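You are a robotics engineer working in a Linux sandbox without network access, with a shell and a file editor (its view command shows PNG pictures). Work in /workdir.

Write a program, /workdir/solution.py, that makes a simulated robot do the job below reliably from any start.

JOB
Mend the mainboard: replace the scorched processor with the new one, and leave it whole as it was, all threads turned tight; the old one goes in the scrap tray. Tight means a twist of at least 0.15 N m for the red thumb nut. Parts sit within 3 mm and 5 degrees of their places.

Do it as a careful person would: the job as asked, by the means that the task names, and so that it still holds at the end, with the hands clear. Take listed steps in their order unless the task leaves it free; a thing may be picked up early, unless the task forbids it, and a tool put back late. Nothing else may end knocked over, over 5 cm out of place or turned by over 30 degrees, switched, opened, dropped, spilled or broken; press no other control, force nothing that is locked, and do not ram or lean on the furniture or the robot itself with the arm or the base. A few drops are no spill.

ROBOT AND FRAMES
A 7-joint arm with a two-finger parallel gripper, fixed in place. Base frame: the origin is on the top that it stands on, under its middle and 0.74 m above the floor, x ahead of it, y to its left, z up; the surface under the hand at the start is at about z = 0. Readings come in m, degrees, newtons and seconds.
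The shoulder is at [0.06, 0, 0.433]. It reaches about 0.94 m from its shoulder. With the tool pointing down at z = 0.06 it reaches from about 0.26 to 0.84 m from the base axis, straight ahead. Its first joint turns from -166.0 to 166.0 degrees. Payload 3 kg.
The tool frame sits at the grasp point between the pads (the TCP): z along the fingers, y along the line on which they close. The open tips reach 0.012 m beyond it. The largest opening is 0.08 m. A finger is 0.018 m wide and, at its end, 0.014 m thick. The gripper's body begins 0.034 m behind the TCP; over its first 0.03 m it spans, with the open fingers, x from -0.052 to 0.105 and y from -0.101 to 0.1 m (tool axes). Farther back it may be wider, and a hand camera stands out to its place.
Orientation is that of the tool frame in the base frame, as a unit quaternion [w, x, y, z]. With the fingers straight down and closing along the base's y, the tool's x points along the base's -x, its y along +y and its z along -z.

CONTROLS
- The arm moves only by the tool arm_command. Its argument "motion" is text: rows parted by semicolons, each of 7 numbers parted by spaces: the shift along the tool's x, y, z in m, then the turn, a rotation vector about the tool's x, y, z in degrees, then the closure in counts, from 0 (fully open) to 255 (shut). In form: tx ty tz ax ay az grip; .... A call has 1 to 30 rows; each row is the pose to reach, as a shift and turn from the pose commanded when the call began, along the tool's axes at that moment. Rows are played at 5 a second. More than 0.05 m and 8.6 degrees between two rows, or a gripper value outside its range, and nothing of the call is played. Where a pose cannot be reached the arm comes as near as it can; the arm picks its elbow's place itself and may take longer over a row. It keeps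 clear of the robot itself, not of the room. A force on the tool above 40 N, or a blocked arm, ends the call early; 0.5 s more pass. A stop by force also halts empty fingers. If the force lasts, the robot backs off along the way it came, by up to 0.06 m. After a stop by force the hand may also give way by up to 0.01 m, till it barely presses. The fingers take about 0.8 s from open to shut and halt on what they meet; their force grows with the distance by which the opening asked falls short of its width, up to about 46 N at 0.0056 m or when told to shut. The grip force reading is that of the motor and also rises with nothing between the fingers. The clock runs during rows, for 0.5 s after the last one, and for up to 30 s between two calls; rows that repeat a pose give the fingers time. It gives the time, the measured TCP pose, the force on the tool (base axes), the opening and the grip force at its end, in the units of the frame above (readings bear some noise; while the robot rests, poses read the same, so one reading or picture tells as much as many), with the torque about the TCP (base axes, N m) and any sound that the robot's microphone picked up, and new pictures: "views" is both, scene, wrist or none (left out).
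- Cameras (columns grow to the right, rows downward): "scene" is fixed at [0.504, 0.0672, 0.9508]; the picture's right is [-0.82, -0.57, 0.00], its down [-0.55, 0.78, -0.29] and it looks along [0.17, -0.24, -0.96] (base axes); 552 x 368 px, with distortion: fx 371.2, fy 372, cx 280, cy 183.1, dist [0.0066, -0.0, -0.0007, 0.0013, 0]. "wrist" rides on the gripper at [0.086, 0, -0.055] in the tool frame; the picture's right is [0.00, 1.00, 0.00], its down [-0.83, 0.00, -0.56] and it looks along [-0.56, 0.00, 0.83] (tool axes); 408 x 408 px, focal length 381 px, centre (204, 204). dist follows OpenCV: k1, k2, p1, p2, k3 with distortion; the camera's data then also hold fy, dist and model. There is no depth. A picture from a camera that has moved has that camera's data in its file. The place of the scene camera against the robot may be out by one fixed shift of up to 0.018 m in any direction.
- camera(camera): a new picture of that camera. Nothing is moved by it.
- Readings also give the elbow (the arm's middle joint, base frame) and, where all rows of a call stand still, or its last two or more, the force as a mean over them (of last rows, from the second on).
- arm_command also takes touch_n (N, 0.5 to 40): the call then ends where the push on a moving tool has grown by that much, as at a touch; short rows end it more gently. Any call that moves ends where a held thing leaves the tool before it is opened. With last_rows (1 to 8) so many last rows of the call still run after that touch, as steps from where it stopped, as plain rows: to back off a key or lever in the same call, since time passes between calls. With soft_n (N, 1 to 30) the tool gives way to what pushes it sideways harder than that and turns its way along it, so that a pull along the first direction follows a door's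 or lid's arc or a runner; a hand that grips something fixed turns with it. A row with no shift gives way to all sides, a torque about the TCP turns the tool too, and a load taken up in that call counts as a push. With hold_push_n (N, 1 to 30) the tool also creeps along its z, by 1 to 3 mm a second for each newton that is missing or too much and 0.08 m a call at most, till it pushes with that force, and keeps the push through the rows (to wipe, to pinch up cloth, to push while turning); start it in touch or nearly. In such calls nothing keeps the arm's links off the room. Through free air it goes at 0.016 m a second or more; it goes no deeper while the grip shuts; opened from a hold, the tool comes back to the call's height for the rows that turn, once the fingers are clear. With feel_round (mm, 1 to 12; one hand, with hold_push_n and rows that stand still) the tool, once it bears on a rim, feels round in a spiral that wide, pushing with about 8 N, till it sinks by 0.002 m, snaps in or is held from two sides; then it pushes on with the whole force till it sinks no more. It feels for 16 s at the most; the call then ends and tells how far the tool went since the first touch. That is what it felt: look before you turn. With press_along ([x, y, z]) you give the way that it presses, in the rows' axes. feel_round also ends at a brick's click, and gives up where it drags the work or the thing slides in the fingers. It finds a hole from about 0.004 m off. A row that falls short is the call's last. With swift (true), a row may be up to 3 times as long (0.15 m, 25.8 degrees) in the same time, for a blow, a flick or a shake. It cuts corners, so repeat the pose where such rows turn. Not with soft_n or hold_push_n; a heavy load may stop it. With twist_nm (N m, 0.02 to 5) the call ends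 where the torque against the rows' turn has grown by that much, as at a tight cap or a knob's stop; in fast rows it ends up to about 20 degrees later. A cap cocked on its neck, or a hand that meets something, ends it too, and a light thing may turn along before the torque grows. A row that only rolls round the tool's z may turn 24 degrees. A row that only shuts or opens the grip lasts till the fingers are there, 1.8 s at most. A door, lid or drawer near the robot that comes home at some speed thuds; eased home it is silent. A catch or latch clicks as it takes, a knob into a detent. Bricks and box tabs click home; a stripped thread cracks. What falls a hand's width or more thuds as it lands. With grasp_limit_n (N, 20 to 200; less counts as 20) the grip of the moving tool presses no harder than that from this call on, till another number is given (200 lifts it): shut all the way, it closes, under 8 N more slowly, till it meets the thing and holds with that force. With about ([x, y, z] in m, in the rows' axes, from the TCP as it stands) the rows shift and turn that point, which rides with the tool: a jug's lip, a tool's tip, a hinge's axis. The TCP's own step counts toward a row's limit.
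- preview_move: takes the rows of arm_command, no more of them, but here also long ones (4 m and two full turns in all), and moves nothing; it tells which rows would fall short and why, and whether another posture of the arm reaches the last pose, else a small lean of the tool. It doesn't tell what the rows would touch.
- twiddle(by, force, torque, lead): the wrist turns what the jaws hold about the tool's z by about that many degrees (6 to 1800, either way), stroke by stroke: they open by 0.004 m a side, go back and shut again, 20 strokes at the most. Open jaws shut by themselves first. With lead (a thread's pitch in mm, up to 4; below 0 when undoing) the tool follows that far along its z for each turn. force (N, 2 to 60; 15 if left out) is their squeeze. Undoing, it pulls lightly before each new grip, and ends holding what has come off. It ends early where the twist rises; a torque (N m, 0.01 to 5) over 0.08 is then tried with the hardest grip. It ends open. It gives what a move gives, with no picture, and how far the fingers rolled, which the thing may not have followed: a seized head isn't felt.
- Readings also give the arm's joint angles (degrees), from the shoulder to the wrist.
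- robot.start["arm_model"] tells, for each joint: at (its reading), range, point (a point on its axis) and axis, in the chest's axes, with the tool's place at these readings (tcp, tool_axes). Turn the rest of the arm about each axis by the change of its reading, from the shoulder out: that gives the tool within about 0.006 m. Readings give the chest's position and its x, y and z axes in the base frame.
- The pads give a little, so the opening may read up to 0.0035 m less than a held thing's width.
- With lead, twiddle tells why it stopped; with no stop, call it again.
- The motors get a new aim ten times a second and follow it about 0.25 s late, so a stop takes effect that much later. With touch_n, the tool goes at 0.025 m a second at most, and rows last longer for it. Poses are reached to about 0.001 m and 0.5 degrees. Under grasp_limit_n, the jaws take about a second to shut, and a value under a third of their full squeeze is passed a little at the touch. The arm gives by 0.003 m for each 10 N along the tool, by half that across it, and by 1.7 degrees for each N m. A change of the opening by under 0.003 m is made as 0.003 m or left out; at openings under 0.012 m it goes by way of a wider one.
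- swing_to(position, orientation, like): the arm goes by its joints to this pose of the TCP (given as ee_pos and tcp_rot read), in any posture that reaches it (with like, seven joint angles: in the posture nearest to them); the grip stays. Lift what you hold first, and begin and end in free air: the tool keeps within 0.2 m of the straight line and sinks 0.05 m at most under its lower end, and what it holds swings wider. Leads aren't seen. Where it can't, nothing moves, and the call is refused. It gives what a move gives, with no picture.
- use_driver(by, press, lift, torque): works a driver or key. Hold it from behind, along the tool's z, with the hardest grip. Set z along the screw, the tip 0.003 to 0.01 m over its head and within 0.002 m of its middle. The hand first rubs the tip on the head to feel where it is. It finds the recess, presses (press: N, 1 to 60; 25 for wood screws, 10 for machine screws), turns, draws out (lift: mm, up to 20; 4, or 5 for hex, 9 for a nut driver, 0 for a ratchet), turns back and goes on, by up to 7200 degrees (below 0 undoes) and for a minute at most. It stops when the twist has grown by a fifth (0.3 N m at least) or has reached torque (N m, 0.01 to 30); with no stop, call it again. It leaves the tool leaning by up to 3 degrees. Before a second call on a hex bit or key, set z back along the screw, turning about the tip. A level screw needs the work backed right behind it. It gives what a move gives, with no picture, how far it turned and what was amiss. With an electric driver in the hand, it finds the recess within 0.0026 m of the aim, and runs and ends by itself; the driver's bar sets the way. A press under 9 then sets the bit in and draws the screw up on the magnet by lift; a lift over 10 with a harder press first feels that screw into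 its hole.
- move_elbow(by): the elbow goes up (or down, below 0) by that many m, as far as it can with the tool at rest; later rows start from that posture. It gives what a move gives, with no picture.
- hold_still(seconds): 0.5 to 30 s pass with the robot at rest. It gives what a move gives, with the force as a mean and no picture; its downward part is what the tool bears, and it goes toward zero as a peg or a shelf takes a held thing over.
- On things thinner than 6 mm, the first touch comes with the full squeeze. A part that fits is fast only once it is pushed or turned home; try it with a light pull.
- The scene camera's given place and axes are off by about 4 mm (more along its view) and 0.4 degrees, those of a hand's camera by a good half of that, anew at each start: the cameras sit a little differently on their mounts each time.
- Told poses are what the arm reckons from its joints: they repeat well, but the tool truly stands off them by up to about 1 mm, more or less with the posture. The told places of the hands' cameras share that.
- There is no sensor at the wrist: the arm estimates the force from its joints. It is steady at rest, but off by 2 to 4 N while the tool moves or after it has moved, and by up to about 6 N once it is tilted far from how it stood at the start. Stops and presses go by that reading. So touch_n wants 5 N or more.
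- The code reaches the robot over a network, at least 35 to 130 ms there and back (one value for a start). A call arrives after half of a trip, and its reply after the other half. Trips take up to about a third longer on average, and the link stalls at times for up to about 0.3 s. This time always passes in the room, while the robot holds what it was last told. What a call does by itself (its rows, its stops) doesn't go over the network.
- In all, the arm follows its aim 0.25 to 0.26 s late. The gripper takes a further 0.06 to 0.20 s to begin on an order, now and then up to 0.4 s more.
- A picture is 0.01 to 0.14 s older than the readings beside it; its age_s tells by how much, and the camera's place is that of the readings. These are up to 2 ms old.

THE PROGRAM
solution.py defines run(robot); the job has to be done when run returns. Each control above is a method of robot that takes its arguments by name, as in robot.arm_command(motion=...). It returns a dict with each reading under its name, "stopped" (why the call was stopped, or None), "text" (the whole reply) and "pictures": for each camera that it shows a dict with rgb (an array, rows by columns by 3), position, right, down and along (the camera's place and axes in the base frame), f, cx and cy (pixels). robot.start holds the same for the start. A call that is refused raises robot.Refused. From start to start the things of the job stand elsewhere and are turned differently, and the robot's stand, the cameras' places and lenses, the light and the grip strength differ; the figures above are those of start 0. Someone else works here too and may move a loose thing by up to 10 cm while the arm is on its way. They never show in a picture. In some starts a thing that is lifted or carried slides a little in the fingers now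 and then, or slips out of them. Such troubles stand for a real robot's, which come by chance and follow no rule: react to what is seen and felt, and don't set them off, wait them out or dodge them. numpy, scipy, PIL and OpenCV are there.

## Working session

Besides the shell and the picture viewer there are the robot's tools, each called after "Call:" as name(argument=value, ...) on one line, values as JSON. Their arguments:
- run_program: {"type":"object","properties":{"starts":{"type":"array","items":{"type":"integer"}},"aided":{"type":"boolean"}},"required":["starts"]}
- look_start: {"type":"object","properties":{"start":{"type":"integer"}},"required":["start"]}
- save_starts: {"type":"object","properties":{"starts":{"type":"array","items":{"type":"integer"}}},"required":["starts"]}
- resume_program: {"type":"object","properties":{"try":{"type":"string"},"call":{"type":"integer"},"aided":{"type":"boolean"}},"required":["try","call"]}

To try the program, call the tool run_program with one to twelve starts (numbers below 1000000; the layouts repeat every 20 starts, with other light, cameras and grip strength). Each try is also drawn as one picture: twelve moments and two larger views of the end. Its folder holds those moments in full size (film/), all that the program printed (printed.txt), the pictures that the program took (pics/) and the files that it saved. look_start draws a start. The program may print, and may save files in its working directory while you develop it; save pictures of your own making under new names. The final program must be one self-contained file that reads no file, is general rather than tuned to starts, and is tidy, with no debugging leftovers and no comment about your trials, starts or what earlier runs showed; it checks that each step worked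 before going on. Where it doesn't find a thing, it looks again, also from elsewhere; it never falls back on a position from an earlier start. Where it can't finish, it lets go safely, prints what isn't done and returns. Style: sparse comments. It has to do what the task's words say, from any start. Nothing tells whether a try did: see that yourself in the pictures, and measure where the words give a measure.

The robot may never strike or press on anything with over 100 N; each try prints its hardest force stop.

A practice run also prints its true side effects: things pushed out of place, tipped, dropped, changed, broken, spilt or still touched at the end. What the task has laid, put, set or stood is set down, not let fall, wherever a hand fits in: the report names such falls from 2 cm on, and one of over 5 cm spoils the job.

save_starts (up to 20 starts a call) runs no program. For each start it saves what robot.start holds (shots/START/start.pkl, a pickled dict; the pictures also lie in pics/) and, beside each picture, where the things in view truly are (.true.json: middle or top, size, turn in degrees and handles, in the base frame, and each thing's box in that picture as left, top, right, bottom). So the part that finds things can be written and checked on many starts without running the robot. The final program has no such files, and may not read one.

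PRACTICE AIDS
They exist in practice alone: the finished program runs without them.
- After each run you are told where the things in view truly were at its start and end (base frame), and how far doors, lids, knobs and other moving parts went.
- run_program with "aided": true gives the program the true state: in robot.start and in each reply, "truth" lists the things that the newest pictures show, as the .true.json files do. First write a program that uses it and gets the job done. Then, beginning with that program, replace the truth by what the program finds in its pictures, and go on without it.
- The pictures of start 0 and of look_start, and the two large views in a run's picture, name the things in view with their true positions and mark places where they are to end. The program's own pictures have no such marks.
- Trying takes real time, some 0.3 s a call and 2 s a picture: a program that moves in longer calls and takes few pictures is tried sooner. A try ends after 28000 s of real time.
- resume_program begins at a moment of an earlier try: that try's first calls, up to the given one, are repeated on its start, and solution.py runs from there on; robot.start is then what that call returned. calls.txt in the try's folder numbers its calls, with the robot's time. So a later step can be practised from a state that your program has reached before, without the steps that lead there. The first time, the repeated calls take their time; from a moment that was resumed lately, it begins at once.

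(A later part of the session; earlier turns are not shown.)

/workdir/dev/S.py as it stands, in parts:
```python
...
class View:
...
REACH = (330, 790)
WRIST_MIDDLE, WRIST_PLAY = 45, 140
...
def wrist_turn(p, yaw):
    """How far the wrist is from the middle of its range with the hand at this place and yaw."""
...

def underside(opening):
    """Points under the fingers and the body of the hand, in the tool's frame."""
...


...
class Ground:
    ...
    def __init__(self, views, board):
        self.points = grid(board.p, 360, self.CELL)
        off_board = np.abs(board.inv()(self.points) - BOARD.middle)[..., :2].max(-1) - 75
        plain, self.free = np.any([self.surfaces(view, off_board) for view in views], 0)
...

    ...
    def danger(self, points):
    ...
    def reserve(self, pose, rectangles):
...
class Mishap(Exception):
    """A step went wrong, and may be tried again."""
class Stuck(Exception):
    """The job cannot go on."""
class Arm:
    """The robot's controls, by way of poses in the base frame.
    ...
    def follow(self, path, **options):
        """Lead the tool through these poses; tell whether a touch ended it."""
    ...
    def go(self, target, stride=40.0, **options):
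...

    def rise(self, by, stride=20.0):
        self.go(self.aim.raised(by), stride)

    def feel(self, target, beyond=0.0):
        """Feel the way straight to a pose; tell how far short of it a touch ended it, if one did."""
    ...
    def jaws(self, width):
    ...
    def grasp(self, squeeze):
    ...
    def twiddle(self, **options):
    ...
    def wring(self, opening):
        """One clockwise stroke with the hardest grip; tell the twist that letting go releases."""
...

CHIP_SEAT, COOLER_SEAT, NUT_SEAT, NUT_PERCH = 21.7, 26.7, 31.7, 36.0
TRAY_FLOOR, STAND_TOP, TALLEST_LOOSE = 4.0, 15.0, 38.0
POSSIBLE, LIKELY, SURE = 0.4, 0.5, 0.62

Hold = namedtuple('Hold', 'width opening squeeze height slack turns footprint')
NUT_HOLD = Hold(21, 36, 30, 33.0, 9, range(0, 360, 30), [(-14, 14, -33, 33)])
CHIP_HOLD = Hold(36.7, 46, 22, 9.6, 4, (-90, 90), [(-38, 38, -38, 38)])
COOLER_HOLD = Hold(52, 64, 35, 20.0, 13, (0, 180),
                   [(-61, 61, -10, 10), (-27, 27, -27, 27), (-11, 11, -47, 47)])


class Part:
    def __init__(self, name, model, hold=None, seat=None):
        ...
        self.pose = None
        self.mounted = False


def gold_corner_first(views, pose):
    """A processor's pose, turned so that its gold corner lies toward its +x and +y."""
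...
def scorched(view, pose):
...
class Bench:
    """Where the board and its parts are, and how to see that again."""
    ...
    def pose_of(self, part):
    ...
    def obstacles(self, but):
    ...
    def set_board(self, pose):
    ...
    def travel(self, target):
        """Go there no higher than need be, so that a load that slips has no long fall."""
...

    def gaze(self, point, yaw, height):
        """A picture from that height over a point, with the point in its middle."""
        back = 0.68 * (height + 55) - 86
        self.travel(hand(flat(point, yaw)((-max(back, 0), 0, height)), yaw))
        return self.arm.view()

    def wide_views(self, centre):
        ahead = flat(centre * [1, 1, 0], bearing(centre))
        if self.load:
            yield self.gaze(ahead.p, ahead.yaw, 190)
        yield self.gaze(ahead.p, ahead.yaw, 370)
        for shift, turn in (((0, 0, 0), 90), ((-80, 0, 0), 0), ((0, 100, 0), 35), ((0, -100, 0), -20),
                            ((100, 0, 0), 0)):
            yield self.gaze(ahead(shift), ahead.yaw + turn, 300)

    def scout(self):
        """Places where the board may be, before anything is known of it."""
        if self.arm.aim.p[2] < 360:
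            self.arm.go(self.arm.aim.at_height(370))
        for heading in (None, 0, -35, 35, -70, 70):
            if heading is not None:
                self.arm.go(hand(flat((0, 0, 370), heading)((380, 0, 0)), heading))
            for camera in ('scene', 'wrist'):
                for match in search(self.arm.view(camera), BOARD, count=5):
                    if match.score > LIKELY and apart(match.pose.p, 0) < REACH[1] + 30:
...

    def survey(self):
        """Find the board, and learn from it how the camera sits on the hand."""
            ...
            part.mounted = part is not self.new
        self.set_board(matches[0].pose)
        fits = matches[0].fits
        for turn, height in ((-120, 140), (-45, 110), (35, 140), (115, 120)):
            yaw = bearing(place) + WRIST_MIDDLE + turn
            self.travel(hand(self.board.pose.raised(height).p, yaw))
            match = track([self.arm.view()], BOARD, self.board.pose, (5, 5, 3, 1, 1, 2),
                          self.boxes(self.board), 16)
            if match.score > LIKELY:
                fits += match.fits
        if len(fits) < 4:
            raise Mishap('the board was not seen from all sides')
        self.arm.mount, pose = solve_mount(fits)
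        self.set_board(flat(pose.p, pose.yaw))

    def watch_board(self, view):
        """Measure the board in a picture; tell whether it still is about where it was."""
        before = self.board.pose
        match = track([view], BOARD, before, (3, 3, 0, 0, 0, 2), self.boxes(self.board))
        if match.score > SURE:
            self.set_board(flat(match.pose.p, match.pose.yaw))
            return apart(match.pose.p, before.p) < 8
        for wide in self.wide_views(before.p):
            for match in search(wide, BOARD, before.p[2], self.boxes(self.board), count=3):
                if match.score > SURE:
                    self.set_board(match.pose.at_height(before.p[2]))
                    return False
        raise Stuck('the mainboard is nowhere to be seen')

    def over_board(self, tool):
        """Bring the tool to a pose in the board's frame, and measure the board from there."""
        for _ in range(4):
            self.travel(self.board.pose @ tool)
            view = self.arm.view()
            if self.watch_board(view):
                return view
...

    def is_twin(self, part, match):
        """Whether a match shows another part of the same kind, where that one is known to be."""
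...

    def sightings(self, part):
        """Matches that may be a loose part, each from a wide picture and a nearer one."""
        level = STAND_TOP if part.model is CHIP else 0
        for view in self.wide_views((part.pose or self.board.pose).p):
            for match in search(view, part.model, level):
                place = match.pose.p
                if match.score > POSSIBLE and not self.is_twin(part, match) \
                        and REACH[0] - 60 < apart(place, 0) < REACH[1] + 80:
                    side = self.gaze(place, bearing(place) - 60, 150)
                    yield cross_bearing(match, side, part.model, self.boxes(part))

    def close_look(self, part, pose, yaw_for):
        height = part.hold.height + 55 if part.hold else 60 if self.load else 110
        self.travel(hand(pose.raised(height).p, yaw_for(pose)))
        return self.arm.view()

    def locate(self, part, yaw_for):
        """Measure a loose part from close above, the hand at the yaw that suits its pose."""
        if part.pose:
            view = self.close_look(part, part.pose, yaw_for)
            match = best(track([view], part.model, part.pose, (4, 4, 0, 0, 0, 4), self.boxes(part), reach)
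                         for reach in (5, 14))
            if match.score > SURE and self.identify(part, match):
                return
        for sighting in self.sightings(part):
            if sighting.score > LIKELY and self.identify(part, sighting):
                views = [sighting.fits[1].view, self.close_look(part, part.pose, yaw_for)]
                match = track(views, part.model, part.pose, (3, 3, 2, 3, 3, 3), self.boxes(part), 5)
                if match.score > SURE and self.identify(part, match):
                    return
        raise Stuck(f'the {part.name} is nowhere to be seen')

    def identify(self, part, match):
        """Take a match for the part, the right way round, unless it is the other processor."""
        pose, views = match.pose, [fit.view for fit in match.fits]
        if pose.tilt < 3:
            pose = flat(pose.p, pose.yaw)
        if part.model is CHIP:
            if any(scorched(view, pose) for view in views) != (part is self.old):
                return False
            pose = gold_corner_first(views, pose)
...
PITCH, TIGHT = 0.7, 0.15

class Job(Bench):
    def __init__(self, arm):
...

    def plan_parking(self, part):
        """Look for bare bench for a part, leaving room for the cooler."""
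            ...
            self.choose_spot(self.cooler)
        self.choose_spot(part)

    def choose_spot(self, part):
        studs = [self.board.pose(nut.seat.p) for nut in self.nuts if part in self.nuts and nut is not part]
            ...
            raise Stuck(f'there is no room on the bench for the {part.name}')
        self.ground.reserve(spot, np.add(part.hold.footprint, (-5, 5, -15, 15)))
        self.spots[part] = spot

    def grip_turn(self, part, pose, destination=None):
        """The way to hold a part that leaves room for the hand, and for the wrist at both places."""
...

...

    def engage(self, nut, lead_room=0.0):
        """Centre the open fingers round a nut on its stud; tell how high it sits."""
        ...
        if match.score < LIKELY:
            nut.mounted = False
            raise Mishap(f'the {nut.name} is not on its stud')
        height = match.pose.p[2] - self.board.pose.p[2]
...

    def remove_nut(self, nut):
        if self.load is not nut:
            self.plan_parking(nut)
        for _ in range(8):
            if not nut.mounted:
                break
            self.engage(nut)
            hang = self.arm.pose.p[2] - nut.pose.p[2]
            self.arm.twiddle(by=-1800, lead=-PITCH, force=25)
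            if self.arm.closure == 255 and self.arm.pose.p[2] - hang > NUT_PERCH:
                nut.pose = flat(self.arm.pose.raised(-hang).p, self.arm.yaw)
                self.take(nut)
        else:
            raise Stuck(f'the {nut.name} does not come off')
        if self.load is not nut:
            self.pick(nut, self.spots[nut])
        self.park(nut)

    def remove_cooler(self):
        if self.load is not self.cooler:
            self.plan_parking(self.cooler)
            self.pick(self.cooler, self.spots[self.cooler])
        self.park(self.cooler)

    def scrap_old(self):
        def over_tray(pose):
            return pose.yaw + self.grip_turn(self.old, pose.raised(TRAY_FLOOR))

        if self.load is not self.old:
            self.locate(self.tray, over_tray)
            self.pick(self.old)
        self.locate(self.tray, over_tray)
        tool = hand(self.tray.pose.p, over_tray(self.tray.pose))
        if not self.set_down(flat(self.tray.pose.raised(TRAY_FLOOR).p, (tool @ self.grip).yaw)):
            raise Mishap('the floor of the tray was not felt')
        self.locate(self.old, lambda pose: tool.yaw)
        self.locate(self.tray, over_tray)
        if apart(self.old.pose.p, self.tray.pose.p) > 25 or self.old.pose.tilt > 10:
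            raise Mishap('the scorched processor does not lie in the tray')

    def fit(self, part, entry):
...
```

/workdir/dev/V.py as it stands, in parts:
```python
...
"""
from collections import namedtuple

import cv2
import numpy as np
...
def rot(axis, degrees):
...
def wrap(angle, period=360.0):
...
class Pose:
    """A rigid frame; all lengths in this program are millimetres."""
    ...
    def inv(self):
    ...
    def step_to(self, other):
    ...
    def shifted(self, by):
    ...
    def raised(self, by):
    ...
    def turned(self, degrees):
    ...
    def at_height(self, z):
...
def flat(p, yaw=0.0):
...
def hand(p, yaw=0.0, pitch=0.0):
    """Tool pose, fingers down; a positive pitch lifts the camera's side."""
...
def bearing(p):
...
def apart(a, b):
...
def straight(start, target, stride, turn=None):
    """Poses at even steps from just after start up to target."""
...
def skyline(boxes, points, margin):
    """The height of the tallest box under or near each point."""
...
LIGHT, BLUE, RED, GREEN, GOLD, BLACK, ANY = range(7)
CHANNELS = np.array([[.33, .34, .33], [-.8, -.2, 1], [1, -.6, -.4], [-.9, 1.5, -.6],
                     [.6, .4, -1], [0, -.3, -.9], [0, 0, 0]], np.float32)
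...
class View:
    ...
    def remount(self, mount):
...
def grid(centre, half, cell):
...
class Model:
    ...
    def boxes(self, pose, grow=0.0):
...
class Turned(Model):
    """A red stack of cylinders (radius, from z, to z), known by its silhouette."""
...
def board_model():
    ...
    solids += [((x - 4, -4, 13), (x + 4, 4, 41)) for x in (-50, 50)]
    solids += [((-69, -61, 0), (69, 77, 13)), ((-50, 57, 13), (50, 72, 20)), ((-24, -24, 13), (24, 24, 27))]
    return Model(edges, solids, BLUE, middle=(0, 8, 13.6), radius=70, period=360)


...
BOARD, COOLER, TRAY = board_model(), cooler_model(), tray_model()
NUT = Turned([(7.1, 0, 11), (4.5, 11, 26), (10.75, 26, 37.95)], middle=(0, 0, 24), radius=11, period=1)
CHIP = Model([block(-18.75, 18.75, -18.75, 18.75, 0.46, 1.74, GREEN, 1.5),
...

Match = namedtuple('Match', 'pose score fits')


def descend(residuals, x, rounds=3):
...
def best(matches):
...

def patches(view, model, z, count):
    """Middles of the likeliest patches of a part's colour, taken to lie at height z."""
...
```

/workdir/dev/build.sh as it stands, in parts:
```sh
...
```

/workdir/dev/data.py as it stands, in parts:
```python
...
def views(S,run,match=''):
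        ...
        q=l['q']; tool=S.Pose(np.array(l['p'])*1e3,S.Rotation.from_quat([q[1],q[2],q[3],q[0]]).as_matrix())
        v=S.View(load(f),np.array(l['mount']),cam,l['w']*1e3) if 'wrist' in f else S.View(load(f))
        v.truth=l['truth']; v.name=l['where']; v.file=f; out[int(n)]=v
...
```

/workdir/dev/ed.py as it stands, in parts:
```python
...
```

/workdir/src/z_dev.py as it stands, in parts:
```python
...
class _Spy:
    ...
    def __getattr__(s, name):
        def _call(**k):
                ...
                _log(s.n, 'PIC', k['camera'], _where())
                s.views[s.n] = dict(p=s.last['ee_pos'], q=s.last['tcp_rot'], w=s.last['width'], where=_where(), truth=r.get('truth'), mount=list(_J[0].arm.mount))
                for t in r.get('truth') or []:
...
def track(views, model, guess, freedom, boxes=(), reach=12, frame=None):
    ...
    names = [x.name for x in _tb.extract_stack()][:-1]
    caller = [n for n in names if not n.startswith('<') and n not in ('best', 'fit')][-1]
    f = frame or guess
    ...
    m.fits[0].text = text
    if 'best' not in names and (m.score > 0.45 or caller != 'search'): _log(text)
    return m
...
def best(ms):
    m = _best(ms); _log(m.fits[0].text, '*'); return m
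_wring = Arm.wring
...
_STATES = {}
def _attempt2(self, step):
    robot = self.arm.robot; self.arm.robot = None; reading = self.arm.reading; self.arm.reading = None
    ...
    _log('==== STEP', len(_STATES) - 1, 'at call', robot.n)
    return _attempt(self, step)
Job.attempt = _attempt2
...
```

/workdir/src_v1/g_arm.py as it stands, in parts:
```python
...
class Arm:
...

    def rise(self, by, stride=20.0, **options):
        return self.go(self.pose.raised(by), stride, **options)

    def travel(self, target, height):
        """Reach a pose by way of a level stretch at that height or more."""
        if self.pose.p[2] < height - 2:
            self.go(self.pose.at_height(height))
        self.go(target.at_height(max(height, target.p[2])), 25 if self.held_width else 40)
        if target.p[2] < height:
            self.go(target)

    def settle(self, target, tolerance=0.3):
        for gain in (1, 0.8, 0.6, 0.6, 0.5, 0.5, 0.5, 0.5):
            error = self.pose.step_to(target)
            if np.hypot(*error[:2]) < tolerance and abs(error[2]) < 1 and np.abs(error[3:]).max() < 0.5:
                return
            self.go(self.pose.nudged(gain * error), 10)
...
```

```bash
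cd /workdir && cp -r src src_v2 && cd dev && python - <<'E'
from ed import *
sub('a',"from collections import namedtuple\n","from collections import namedtuple\nfrom itertools import product\n")
sub('b',"[-.9, 1.5, -.6]","[-1.2, 1.4, -.2]")
sub('d',"NUT = Turned([(7.1, 0, 11), (4.5, 11, 26), (10.75, 26, 37.95)]","NUT = Turned([(7.25, 0, 12), (5, 12, 25), (10.7, 25, 37.7)]")
sub('d',"""    solids += [((-69, -61, 0), (69, 77, 13)), ((-50, 57, 13), (50, 72, 20)), ((-24, -24, 13), (24, 24, 27))]
""","""    solids += [((-69, -61, 0), (69, 77, 13)), ((-50, 57, 13), (50, 72, 20)),
               ((-24, -24, 13), (24, 24, 27)), ((-33, -38, 13), (33, -32, 21))]
""")
sub('e','''def patches(view''','''def hunt(views, model, guess, freedom, boxes):
    """Track from ever farther round a guess, as a neighbouring edge may catch a single try."""
    matches = []
    for shift in sorted(grid(0, 8, 4).reshape(-1, 3), key=np.linalg.norm):
        matches.append(track(views, model, guess.shifted(shift), freedom, boxes, 8))
        if matches[-1].score > CERTAIN:
            break
    return best(matches)


def patches(view''')
sub('e',"Match = namedtuple('Match', 'pose score fits')\n","Match = namedtuple('Match', 'pose score fits')\nPOSSIBLE, LIKELY, SURE, CERTAIN = 0.4, 0.5, 0.62, 0.78\n")

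# ---- arm
sub('g','''    def rise(self, by, stride=20.0):
        self.go(self.aim.raised(by), stride)
''','''    def rise(self, by, stride=20.0, **options):
        return self.go(self.aim.raised(by), stride, **options)

    def raise_elbow(self):
        """Turns of the hand let the elbow sink to one side, from where it may swing round."""
        if abs(self.reading['joint angles'][2]) > 20:
            self.reading = self.robot.move_elbow(by=0.2)

    def untangle(self):
        if abs(self.reading['joint angles'][2]) > 75:
            self.go(self.aim.at_height(300))
            self.reading = self.robot.swing_to(position=self.reading['ee_pos'],
                                               orientation=self.reading['tcp_rot'],
                                               like=[bearing(self.aim.p), 20, 0, 120, 0, 40, -45])
            self.aim, self.aim_readings = self.pose, 1
''')

# ---- bench
between('h',"CHIP_SEAT, COOLER_SEAT","class Part:",'''CHIP_SEAT, COOLER_SEAT, NUT_SEAT, NUT_PERCH = 21.7, 26.7, 31.7, 36.0
TRAY_FLOOR, STAND_TOP, TALLEST_LOOSE = 4.0, 15.0, 38.0
NUT_HEAD, NUT_LEAN = (0, 0, 31.5), 82

Hold = namedtuple('Hold', 'width opening squeeze height slack turns footprint')
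NUT_HOLD = Hold(21, 36, 30, 33.0, 9, range(0, 360, 30), [(-14, 14, -33, 33)])
CHIP_HOLD = Hold(36.7, 46, 22, 9.6, 4, (-90, 90), [(-20, 20, -38, 38)])
COOLER_HOLD = Hold(52, 64, 35, 20.0, 13, (0, 180),
                   [(-61, 61, -10, 10), (-27, 27, -27, 27), (-11, 11, -47, 47)])


''')
between('h',"    def gaze(","    def scout(",'''    def gaze(self, point, yaw, height):
        """A picture with the point in its middle; the hand leans to keep the arm at ease."""
        def aimed(pitch):
            tool = hand((0, 0, height), yaw, pitch)
            eye = tool @ self.arm.camera
            return tool.shifted(point - eye.p + eye.R[:, 2] * eye.p[2] / eye.R[2, 2])

        def strain(pitch):
            wrist = apart(aimed(pitch)((0, 0, -210)), 0)
            return max(REACH[0] + 0.4 * height - wrist, wrist - REACH[1], 0) + 2 * abs(pitch)

        self.arm.raise_elbow()
        self.travel(aimed(min(range(-20, 31, 5), key=strain)))
        return self.arm.view()

    def wide_views(self, centre, heights=(370,)):
        ahead = flat(centre * [1, 1, 0], bearing(centre))
        for height in (190, 370) if self.load else heights:
            yield self.gaze(ahead.p, ahead.yaw, height)
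        for shift, turn in (((0, 0, 0), -70), ((0, 0, 0), 90), ((-80, 0, 0), 0), ((0, 100, 0), 35),
                            ((0, -100, 0), -20), ((100, 0, 0), 0)):
            yield self.gaze(ahead(shift), ahead.yaw + turn, 300)

''')
between('h',"        self.set_board(matches[0].pose)\n        fits","    def over_board(",'''        self.set_board(matches[0].pose)
        views = [matches[0].fits[0].view]
        for turn, height in ((115, 120), (35, 140), (-45, 110), (-120, 140)):
            self.travel(hand(self.board.pose.raised(height).p, bearing(place) + WRIST_MIDDLE + turn))
            views.append(self.arm.view())
        for _ in range(2):
            matches = [hunt([view], BOARD, self.board.pose, (5, 5, 5, 1, 1, 2), self.boxes(self.board))
                       for view in views]
            fits = [match.fits[0] for match in matches if match.score > CERTAIN]
            if len(fits) < 4:
                raise Mishap('the board was not seen from all sides')
            mount, pose = solve_mount(fits)
            self.set_board(flat(pose.p, pose.yaw))
            for view in views:
                view.remount(mount)
        if any(apart(fit.pose.p, pose.p) > 1.5 for fit in fits[1:]):
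            raise Mishap('the pictures of the board do not agree')
        self.arm.mount = mount

    def watch_board(self, view):
        """Measure the board in a picture; tell whether it still is about where it was."""
        before = self.board.pose
        match = hunt([view], BOARD, before, (3, 3, 0, 0, 0, 2), self.boxes(self.board))
        if match.score > SURE:
            self.set_board(flat(match.pose.p, match.pose.yaw))
            return apart(match.pose.p, before.p) < 6
        for wide in self.wide_views(before.p):
            for match in search(wide, BOARD, before.p[2], self.boxes(self.board), count=3):
                if match.score > SURE:
                    self.set_board(match.pose.at_height(before.p[2]))
                    return False
        raise Stuck('the mainboard is nowhere to be seen')

''')
between('h',"    def sightings(",None,'''    def sightings(self, part):
        """Matches that may be a loose thing, each from a wide picture and, for its height, a nearer one."""
        level = STAND_TOP if part.model is CHIP else 0
        leans = (0, NUT_LEAN) if part.model is NUT else (0,)
        views = self.wide_views(part.pose.p, (190, 370)) if part.pose else self.wide_views(self.board.pose.p)
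        for view in views:
            matches = [match for lean in leans for match in search(view, part.model, level, lean=lean)]
            for match in sorted(matches, key=lambda match: -match.score):
                place = match.pose(part.model.middle)
                if match.score < POSSIBLE or self.is_twin(part, match) \\
                        or not REACH[0] - 60 < apart(place, 0) < REACH[1] + 80:
                    continue
                if part is not self.tray:
                    side = self.gaze(place, bearing(place) - 60, 150)
                    match = cross_bearing(match, side, part.model, self.boxes(part))
                yield match

    def measure(self, part, yaw_for, earlier=()):
        height = part.hold.height + 55 if part.hold else 60 if self.load else 110
        self.travel(hand(part.pose.raised(height).p, yaw_for(part.pose)))
        freedom = (3, 3, 2, 3, 3, 3) if earlier or part.pose.tilt > 1 else (4, 4, 0, 0, 0, 4)
        match = hunt([*earlier, self.arm.view()], part.model, part.pose, freedom, self.boxes(part))
        return match.score > SURE and self.identify(part, match)

    def locate(self, part, yaw_for):
        """Measure a loose thing from close above, the hand at the yaw that suits its pose."""
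        if part.pose and not part.lost and self.measure(part, yaw_for):
            return
        for sighting in self.sightings(part):
            if sighting.score > LIKELY and self.identify(part, sighting) \\
                    and self.measure(part, yaw_for, [fit.view for fit in sighting.fits[1:]]):
                part.lost = False
                return
        raise Stuck(f'the {part.name} is nowhere to be seen')

    def identify(self, part, match):
        """Take a match for the part, the right way round, unless it is the other processor."""
        pose, views = match.pose, [fit.view for fit in match.fits]
        bench = self.board.pose.p[2]
        if pose.tilt < 5:
            pose = flat(pose.p, pose.yaw).at_height(bench if pose.p[2] < bench + 2 else pose.p[2])
        if part.model is CHIP:
            if any(scorched(view, pose) for view in views) != (part is self.old):
                return False
            pose = gold_corner_first(views, pose)
        elif part is self.cooler and abs(wrap(pose.yaw - part.pose.yaw)) > 90:
            pose = pose.turned(180)
        part.pose = pose
        return True

    def watch_load(self, view):
        """Measure where the held part sits in the fingers; it may have slid or swung there.

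        One picture tells little of the distance, so the simplest change that fits it is believed.
        """
        def fit(slide, freedom, doubt):
            guess = (view.tool @ self.grip).raised(-slide)
            match = track([view], self.load.model, guess, freedom, reach=6, frame=view.tool)
            drift = apart(match.pose.p, guess.p)
            return match._replace(score=match.score - doubt - np.clip(0.1 * (drift - 1.3), 0, 0.1))

        depth = 0.05 if self.load.model is NUT else 0.4
        matches = [fit(0, (1.5, 1.5, depth, 0.1, 0.1, 1), 0)]
        if matches[0].score < 0.85:
            matches += [fit(slide, (depth, 1.5, 2, 0.1, 0.1, 1), 0.04) for slide in range(2, 17, 2)]
            matches += [fit(slide, (3, 1.5, 2, 0.3, 3, 1), 0.1) for slide in range(-4, 17, 2)]
        match = best(matches)
        if match.score > POSSIBLE:
            self.grip = view.tool.inv() @ match.pose
''')
sub('h',"        self.mounted = False\n","        self.mounted = self.lost = False\n")

# ---- job
between('i',"    def grip_turn(","    def engage(",'''    def ways_to_hold(self, part, pose):
        """Poses of the tool in a part's frame, each with its drawback."""
        if fallen(part, pose):
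            head = pose(NUT_HEAD)
            for turn, pitch, roll in product((0, 180), range(-20, 41, 10), range(-12, 13, 6)):
                tool = hand(head, bearing(pose.p - head) + turn, pitch) @ Pose((0, 0, -6))
                yield flat((0, 0, 0), roll) @ pose.inv() @ tool, 0.1 * abs(pitch) + 0.4 * abs(roll)
            return
        for turn in part.hold.turns:
            yield hand((0, 0, part.hold.height), turn), 0.01 * abs(wrap(turn))
            if part.model is CHIP and not part.mounted:
                yield hand((0, 0, part.hold.height), turn + 90), 40

    def way_to_hold(self, part, pose, destination=None):
        """The way that leaves room for the hand, and for the wrist both here and at the destination."""
        def cost(option):
            way, drawback = option
            points = (pose @ way)(underside(part.hold.opening))
            crowding = max(0, (skyline(self.obstacles(part), points, 4) - points[:, 2]).max())
            strain = max(abs(wrist_turn(at.p, (at @ way).yaw)) for at in (pose, destination or pose))
            return max(strain, WRIST_PLAY) + 10 * round(crowding) + self.ground.danger(points) + drawback
        return min(self.ways_to_hold(part, pose), key=cost)[0]

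    def close_on(self, part, tool):
        """Bring the open fingers down round a part."""
        above = tool @ Pose((0, 0, -30))
        if abs(wrap(above.yaw - self.arm.yaw)) > 5 or apart(above.p, self.arm.aim.p) > 4:
            self.travel(above)
        else:
            self.arm.go(above, 10)
        touch = self.arm.feel(tool)
        if touch is not None and touch > part.hold.slack:
            self.arm.go(above, 10)
            raise Mishap(f'the fingers met something beside the {part.name}')
        if touch is not None:
            self.arm.rise(0.4)

    def take(self, part):
        self.arm.grasp(part.hold.squeeze)
        if abs(self.arm.width - part.hold.width) > 2.5:
            self.arm.jaws(part.hold.opening)
            raise Mishap(f'the fingers did not get the {part.name}')
        self.load, self.grip = part, self.arm.pose.inv() @ part.pose
        self.grip.p[1] = 0
        was_mounted, part.mounted, start = part.mounted, False, self.arm.aim
        if self.arm.rise(15, 2.5, touch_n=12):
            self.arm.go(start, 2.5, touch_n=12)
            self.release()
            part.mounted = was_mounted
            raise Mishap(f'the {part.name} does not come free')

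    def pick(self, part, destination=None):
        self.arm.jaws(part.hold.opening)
        if part.mounted:
            way = self.way_to_hold(part, part.pose, destination)
            self.over_board((part.seat @ way).raised(55))
        else:
            self.locate(part, lambda pose: (pose @ self.way_to_hold(part, pose, destination)).yaw)
            way = self.way_to_hold(part, part.pose, destination)
        self.close_on(part, part.pose @ way)
        self.take(part)

    def get_hold_of(self, part, destination=None):
        """Have a part in the fingers, and a nut upright there."""
        for _ in range(3):
            if self.load is not part:
                self.pick(part, destination)
            if not fallen(part, hand((0, 0, 0)) @ self.grip):
                return
            self.stand_up(part)
        raise Stuck(f'the {part.name} could not be stood up')

    def stand_up(self, nut):
        """Lay a nut that is held crosswise on the cooler, take it anew at a slant, and stand it there."""
        self.over_board(hand((0, 0, 110), 90))
        top = self.cooler.pose(COOLER.middle)
        yaw = handy_yaw(top, self.board.pose.yaw + 90)
        lean, pitch = (-NUT_LEAN, -28) if self.grip.R[0, 2] > 0 else (NUT_LEAN, 54)
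        tipped = flat(top + (0, 0, 9.1), yaw) @ Pose(R=rot('y', lean))
        if not self.set_down(tipped @ self.upright((0, 0, -14), 0)):
            raise Mishap('the top of the cooler was not felt')
        self.release(opening=26, lift=0)
        head = nut.pose(NUT_HEAD) + (0, 0, 2.5)
        swing = straight(Pose(head, self.arm.aim.R), hand(head, yaw, pitch), 10)
        self.arm.follow([pose @ Pose((0, 0, -4)) for pose in swing], touch_n=10)
        self.take(nut)
        if not self.set_down(self.upright(top, yaw)):
            raise Mishap('the top of the cooler was not felt')
        self.release()

    def upright(self, point, yaw):
        """The load's pose when it stands at that point with the hand at that yaw."""
        return flat(point, yaw - self.grip.inv().yaw)

    def set_down(self, place):
        """Lower the load onto a surface; tell whether that was where it should be."""
        self.travel((place @ self.grip.inv()).raised(max(43 - place.p[2], 25)))
        self.watch_load(self.arm.view())
        tool = place @ self.grip.inv()
        hover = tool.at_height(self.arm.aim.p[2])
        self.arm.go(hover)
        touch = self.arm.feel(tool, beyond=8)
        if touch is None or touch > 10:
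            self.arm.go(hover)
            return False
        self.load.pose = Pose(self.pose_of(self.load).p, place.R).at_height(place.p[2])
        return True

    def release(self, opening=None, lift=35):
        part, self.load = self.load, None
        self.arm.jaws(opening or part.hold.opening)
        if lift:
            self.arm.rise(lift, 10)

    def park(self):
        part = self.load
        if apart(self.ground.centre, self.board.pose.p) > 15:
            self.plan_parking(part)
        for _ in range(4):
            spot = self.spots.pop(part, None) or self.choose_spot(part)
            if self.set_down(self.upright(spot.p, spot.yaw)):
                self.spots[part] = spot
                return self.release()
        raise Stuck(f'the {part.name} could not be set down')

    def held_squarely(self):
        way = self.grip.inv()
        return way.tilt > 172 and any(abs(wrap(way.yaw - turn)) < 20 for turn in self.load.hold.turns)

    def insert(self, seat, entry):
        """Lower the load into its seat on the board; it begins to enter that much higher."""
        part = self.load
        for shift in (0, 0, 0.7, -0.7, 1.4, -1.4):
            if not self.held_squarely():
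                break
            self.watch_load(self.over_board((seat @ self.grip.inv()).raised(entry + 24)))
            tool = self.board.pose @ seat @ self.grip.inv()
            tool = tool.shifted(rot('z', tool.yaw) @ (shift, 0, 0))
            self.arm.go(tool.raised(entry + 10), 5)
            touch = self.arm.feel(tool, beyond=5)
            if touch is not None and touch < 2:
                part.pose, part.mounted = self.board.pose @ seat, True
                return self.release()
            self.arm.rise(12, 3)
        self.park()
        raise Mishap(f'the {part.name} needs a new grip')

    def confirm_seated(self, part):
        board = self.board.pose
        view = self.over_board(part.seat @ hand((0, 0, 75), handy_yaw(board.p, self.arm.yaw) - board.yaw))
        seat = self.board.pose @ part.seat
        match = track([view], part.model, seat, (2, 2, 1, 2, 2, 2), self.boxes(part), 5)
        known = match.score > LIKELY and match.pose.tilt < 3 and self.identify(part, match)
        off = seat.step_to(part.pose)
        if not known or np.linalg.norm(off[:3]) > 2.2 or abs(off[5]) > 3:
            part.mounted, part.lost = False, True
            raise Mishap(f'the {part.name} does not sit right')

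''')
sub('i','''        self.ground.reserve(spot, np.add(part.hold.footprint, (-5, 5, -15, 15)))
        self.spots[part] = spot
''','''        self.ground.reserve(spot, np.add(part.hold.footprint, (-5, 5, -15, 15)))
        return spot
''')
sub('i',"        self.choose_spot(part)\n\n    def choose_spot","        self.spots[part] = self.choose_spot(part)\n\n    def choose_spot")
sub('i','''class Job(Bench):''','''def fallen(part, pose):
    return part.model is NUT and pose.tilt > 25


class Job(Bench):''')
sub('f','''def underside(''','''def handy_yaw(p, yaw):
    """This yaw, or the opposite one where the wrist has no room for it."""
    return yaw if abs(wrist_turn(p, yaw)) < WRIST_PLAY - 15 else yaw + 180


def underside(''')
sub('f',"        self.points = grid(board.p, 360, self.CELL)\n","        self.centre, self.points = board.p, grid(board.p, 360, self.CELL)\n")
sub('i',"""            nut.mounted = False
            raise Mishap(f'the {nut.name} is not on its stud')""","""            nut.mounted, nut.lost = False, True
            raise Mishap(f'the {nut.name} is not on its stud')""")
between('i',"    def remove_nut(",None,'''    def remove_nut(self, nut):
        if nut not in self.spots:
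            self.plan_parking(nut)
        for _ in range(8):
            if not nut.mounted:
                break
            self.engage(nut)
            hang = self.arm.pose.p[2] - nut.pose.p[2]
            self.arm.twiddle(by=-1800, lead=-PITCH, force=25)
            if self.arm.closure == 255 and self.arm.pose.p[2] - hang > NUT_PERCH:
                nut.pose = flat(self.arm.pose.raised(-hang).p, self.arm.yaw)
                self.take(nut)
        else:
            raise Stuck(f'the {nut.name} does not come off')
        self.get_hold_of(nut)
        self.park()

    def remove_cooler(self):
        if self.cooler.mounted:
            self.plan_parking(self.cooler)
        self.get_hold_of(self.cooler)
        self.park()

    def over_tray(self, pose):
        return handy_yaw(pose.p, wrap(pose.yaw + 90, 180))

    def in_tray(self):
        self.locate(self.tray, self.over_tray)
        if self.old.mounted or self.load is self.old:
            return False
        self.locate(self.old, lambda pose: self.over_tray(self.tray.pose))
        place = self.tray.pose.inv() @ self.old.pose
        return apart(place.p, 0) < 30 and place.p[2] < TRAY_FLOOR + 3 and place.tilt < 5

    def scrap_old(self):
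        for _ in range(3):
            if self.in_tray():
                return
            self.get_hold_of(self.old)
            self.locate(self.tray, self.over_tray)
            floor = self.tray.pose.raised(TRAY_FLOOR)
            if not self.set_down(self.upright(floor.p, self.over_tray(floor))):
                raise Mishap('the floor of the tray was not felt')
            self.release()
        raise Mishap('the scorched processor does not lie in the tray')

    def fit(self, part, entry):
        if not part.mounted:
            self.get_hold_of(part, self.board.pose)
            self.insert(part.seat, entry)
        self.confirm_seated(part)

    def fit_nut(self, nut):
        """Put a nut on its stud and run it down to just short of the cooler."""
        if not nut.mounted:
            self.get_hold_of(nut)
            turn = bearing(self.board.pose.p) + 30 - self.board.pose.yaw
            self.insert(self.upright(nut.seat.at_height(NUT_PERCH).p, turn), 5)
        for tries in range(8):
            height = self.engage(nut, 4)
            turns = (height - self.tight_heights[nut] - 0.2) / PITCH
            if turns < 0.5:
                return
            if tries == 2 and turns > 5:
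                nut.mounted = False
                raise Mishap(f'the {nut.name} does not catch its thread')
            if self.arm.twiddle(by=min(1800, 360 * turns), lead=PITCH, force=20, torque=0.08) and turns < 2:
                return
        raise Stuck(f'the {nut.name} does not run down its stud')

    def nip_up(self, nut):
        """Turn a nut on; tell whether the wrist felt the full twist in two strokes."""
        if self.engage(nut) > self.tight_heights[nut] + 2 * PITCH:
            self.fit_nut(nut)
            return False
        firm = 0
        for _ in range(6):
            firm += self.arm.wring(NUT_HOLD.width + 8) >= TIGHT
            if firm == 2:
                return True
        return False

    def tighten(self):
        """Take the nuts in turn till each has been found tight twice."""
        found = dict.fromkeys(self.nuts, 0)
        for nut in self.nuts * 6:
            if not nut.mounted:
                self.fit_nut(nut)
            if found[nut] < 2:
                found[nut] += self.nip_up(nut)
        if min(found.values()) < 2:
            raise Stuck('the full twist was not felt at both nuts')

    def inspect(self):
        self.scrap_old()
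        self.confirm_seated(self.cooler)

    def steps(self):
        first, second = self.nuts
        return [('find the mainboard', self.survey),
                ('take off the first nut', lambda: self.remove_nut(first)),
                ('take off the second nut', lambda: self.remove_nut(second)),
                ('lift off the cooler', self.remove_cooler),
                ('put the scorched processor in the scrap tray', self.scrap_old),
                ('seat the new processor', lambda: self.fit(self.new, 5.5)),
                ('put the cooler back', lambda: self.fit(self.cooler, 12)),
                ('screw on the first nut', lambda: self.fit_nut(first)),
                ('screw on the second nut', lambda: self.fit_nut(second)),
                ('tighten both nuts', self.tighten),
                ('look the work over', self.inspect)]

    def attempt(self, step, tries=6):
        for _ in range(tries):
            try:
                self.arm.untangle()
                return step()
            except (Mishap, self.arm.robot.Refused) as mishap:
                print('Trying again:', mishap)
                if self.load and not self.arm.held_width:
                    part, self.load = self.load, None
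                    part.pose, part.lost = self.arm.pose @ self.grip, True
        raise Stuck('it went wrong too often')

    def let_go(self):
        """Lower whatever is still held till it rests on something, and open the fingers."""
        if self.load:
            self.arm.feel(self.arm.aim.at_height(10))
            self.release()
        elif self.arm.closure == 255:
            self.arm.jaws(self.arm.width + 10)

    def withdraw(self):
        def lift():
            self.arm.go(self.arm.aim.at_height(max(self.arm.aim.p[2], 250)))

        for action in [self.park] * bool(self.load) + [self.let_go, lift]:
            try:
                self.attempt(action, tries=1)
            except Stuck:
                continue


def run(robot):
    job = Job(Arm(robot))
    steps = job.steps()
    try:
        while steps:
            job.attempt(steps[0][1])
            print('Done:', steps.pop(0)[0])
    except Stuck as reason:
        print(f'Stopped: {reason}. Not done:', '; '.join(name for name, _ in steps))
    finally:
        job.withdraw()
''')
# ---- dev logging
sub('z',"caller = [n for n in names if not n.startswith('<') and n not in ('best', 'fit')][-1]","caller = [n for n in names if not n.startswith('<') and n not in ('best', 'fit', 'hunt')][-1]")
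sub('z',"if 'best' not in names and (m.score","if not {'best', 'hunt', 'watch_load'} & set(names) and (m.score")
sub('z',"m = _best(ms); _log(m.fits[0].text, '*'); return m","ms = list(ms); m = _best(ms); _log(m.fits[0].text, f'*{[x is m for x in ms].index(True)}/{len(ms)} first {ms[0].score:.2f}'); return m")
sub('z',"def _attempt2(self, step):","def _attempt2(self, step, **k):")
sub('z',"return _attempt(self, step)","return _attempt(self, step, **k)")
E
sh build.sh dev; python -c "import S"
```

```text
(no output)
```

```bash
cd /workdir/dev && python - <<'E'
from ed import *
sub('i','''            spot = self.spots.pop(part, None) or self.choose_spot(part)
            if self.set_down(self.upright(spot.p, spot.yaw)):
                self.spots[part] = spot
                return self.release()
''','''            spot = self.spots[part] = self.spots.get(part) or self.choose_spot(part)
            if self.set_down(self.upright(spot.p, spot.yaw)):
                return self.release()
            del self.spots[part]
''')
sub('i',"return max(strain, WRIST_PLAY) + 10","return 5 * max(strain, WRIST_PLAY) + 10")
sub('i','''        board = self.board.pose
        view = self.over_board(part.seat @ hand((0, 0, 75), handy_yaw(board.p, self.arm.yaw) - board.yaw))
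''','''        view = self.over_board(part.seat @ hand((0, 0, 75), self.crosswise(-90)))
''')
sub('i','''        self.over_board(hand((0, 0, 110), 90))
        top = self.cooler.pose(COOLER.middle)
        yaw = handy_yaw(top, self.board.pose.yaw + 90)
''','''        self.over_board(hand((0, 0, 110), self.crosswise(90)))
        top, yaw = self.cooler.pose(COOLER.middle), self.board.pose.yaw + self.crosswise(90)
''')
sub('i','''    def stand_up(''','''    def crosswise(self, turn):
        """The hand's turn against the board: this one, or the opposite where the wrist needs it."""
        return handy_yaw(self.board.pose.p, self.board.pose.yaw + turn) - self.board.pose.yaw

    def stand_up(''')
between('i',"    def attempt(","def run(robot)",'''    def recover(self):
        """Take note of a lost load, and get the arm ready to go on."""
        if self.load and not self.arm.held_width:
            part, self.load = self.load, None
            part.pose, part.lost = self.arm.pose @ self.grip, True
        if not self.load and self.arm.closure == 255:
            self.arm.jaws(max(self.arm.width + 8, NUT_HOLD.opening))
        self.arm.untangle()

    def attempt(self, step, tries=6):
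        for _ in range(tries):
            try:
                self.recover()
                return step()
            except (Mishap, self.arm.robot.Refused) as mishap:
                print('Mishap:', mishap)
        raise Stuck('it went wrong too often')

    def let_go(self):
        """Lower whatever is still held till it rests on something, and open the fingers."""
        if self.load:
            self.arm.feel(self.arm.aim.at_height(10))
            self.release()

    def clear_hand(self):
        self.arm.rise(max(250 - self.arm.aim.p[2], 10))

    def withdraw(self):
        for action in (self.park, self.let_go, self.clear_hand):
            with suppress(Stuck):
                self.attempt(action, tries=2)


''')
sub('i','''        part = self.load
        if apart(self.ground.centre''','''        part = self.load
        if not part:
            return
        if apart(self.ground.centre''')
sub('a',"from itertools","from contextlib import suppress\nfrom itertools")
sub('z',"s.views[s.n] = dict(p=s.last['ee_pos'], q=s.last['tcp_rot'],","s.views[s.n] = dict(cam=(_J[0].arm.camera.p.tolist(), _J[0].arm.camera.R.tolist()), p=s.last['ee_pos'], q=s.last['tcp_rot'],")
sub('/workdir/dev/data.py',"v=S.View(load(f),np.array(l['mount']),cam,","v=S.View(load(f),np.array(l['mount']),S.Pose(l['cam'][0],np.array(l['cam'][1])) if 'cam' in l else cam,")
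E
sh build.sh dev; cat > t18.py <<'E'
import S,sys,time
from S import *
from data import *
np.set_printoptions(suppress=True,precision=2,linewidth=200)
class A: width=80
for run in ('20','21','22','25','26','31'):
    V=views(S,'014_start'+run,'survey'); vs=[v for v in V.values() if v.tool is not None][-5:]
    b=Bench(A()); it=iter(vs); 
    b.scout=lambda:[np.zeros(3)]; b.wide_views=lambda p:it; b.travel=lambda t:None; b.arm.view=lambda:next(it)
    t=time.time(); b.survey(); print(run,b.arm.mount,b.board.pose.p,[x['centre'] for x in vs[1].truth if x['name']=='mainboard' and 'centre' in x],round(time.time()-t,1))
    print('   ',[(round(m.score,2),round(float(apart(m.pose.p,b.board.pose.p)),2)) for v in vs for m in [hunt([v],BOARD,b.board.pose,(5,5,5,1,1,2),b.boxes(b.board))]])
E
python t18.py | sed 's/np.float64//g'
```

```text
20 [-0.13  0.94 -2.73 -0.24  0.19  0.04] [ 628.93 -253.99   -0.16] [[0.63, -0.245, 0.02]] 2.5
    [((0.95), 2.43), ((0.93), 0.06), ((0.96), 0.22), ((0.92), 0.08), ((0.92), 0.11)]
21 [ 0.64 -0.31  0.54  0.03  0.04  0.04] [ 580.73 -253.      0.03] [[0.58, -0.245, 0.02]] 2.4
    [((0.97), 1.87), ((0.9), 0.1), ((0.96), 0.26), ((0.93), 0.15), ((0.92), 0.1)]
22 [-1.31  1.56  1.98  0.23 -0.    0.14] [ 629.67 -254.19    0.05] [[0.63, -0.245, 0.02]] 2.6
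    [((0.96), 2.31), ((0.93), 0.13), ((0.95), 0.24), ((0.93), 0.17), ((0.93), 0.11)]
25 [-3.92 -0.03 -5.78 -0.02  0.04  0.04] [ 630.45 -253.32   -0.25] [[0.63, -0.245, 0.02]] 2.7
    [((0.98), 1.06), ((0.91), 0.16), ((0.97), 0.26), ((0.98), 0.12), ((0.94), 0.07)]
26 [ 1.24 -1.84  1.88  0.13  0.05  0.15] [ 530.59 -252.89    0.13] [[0.53, -0.245, 0.02]] 2.5
    [((0.97), 1.49), ((0.95), 0.1), ((0.96), 0.25), ((0.96), 0.21), ((0.96), 0.05)]
31 [-0.69  2.32  2.57  0.07  0.12 -0.21] [ 629.56 -353.07    0.05] [[0.63, -0.345, 0.02]] 2.1
    [((0.96), 1.08), ((0.97), 0.11), ((0.96), 0.15), ((0.98), 0.2), ((0.96), 0.23)]
```

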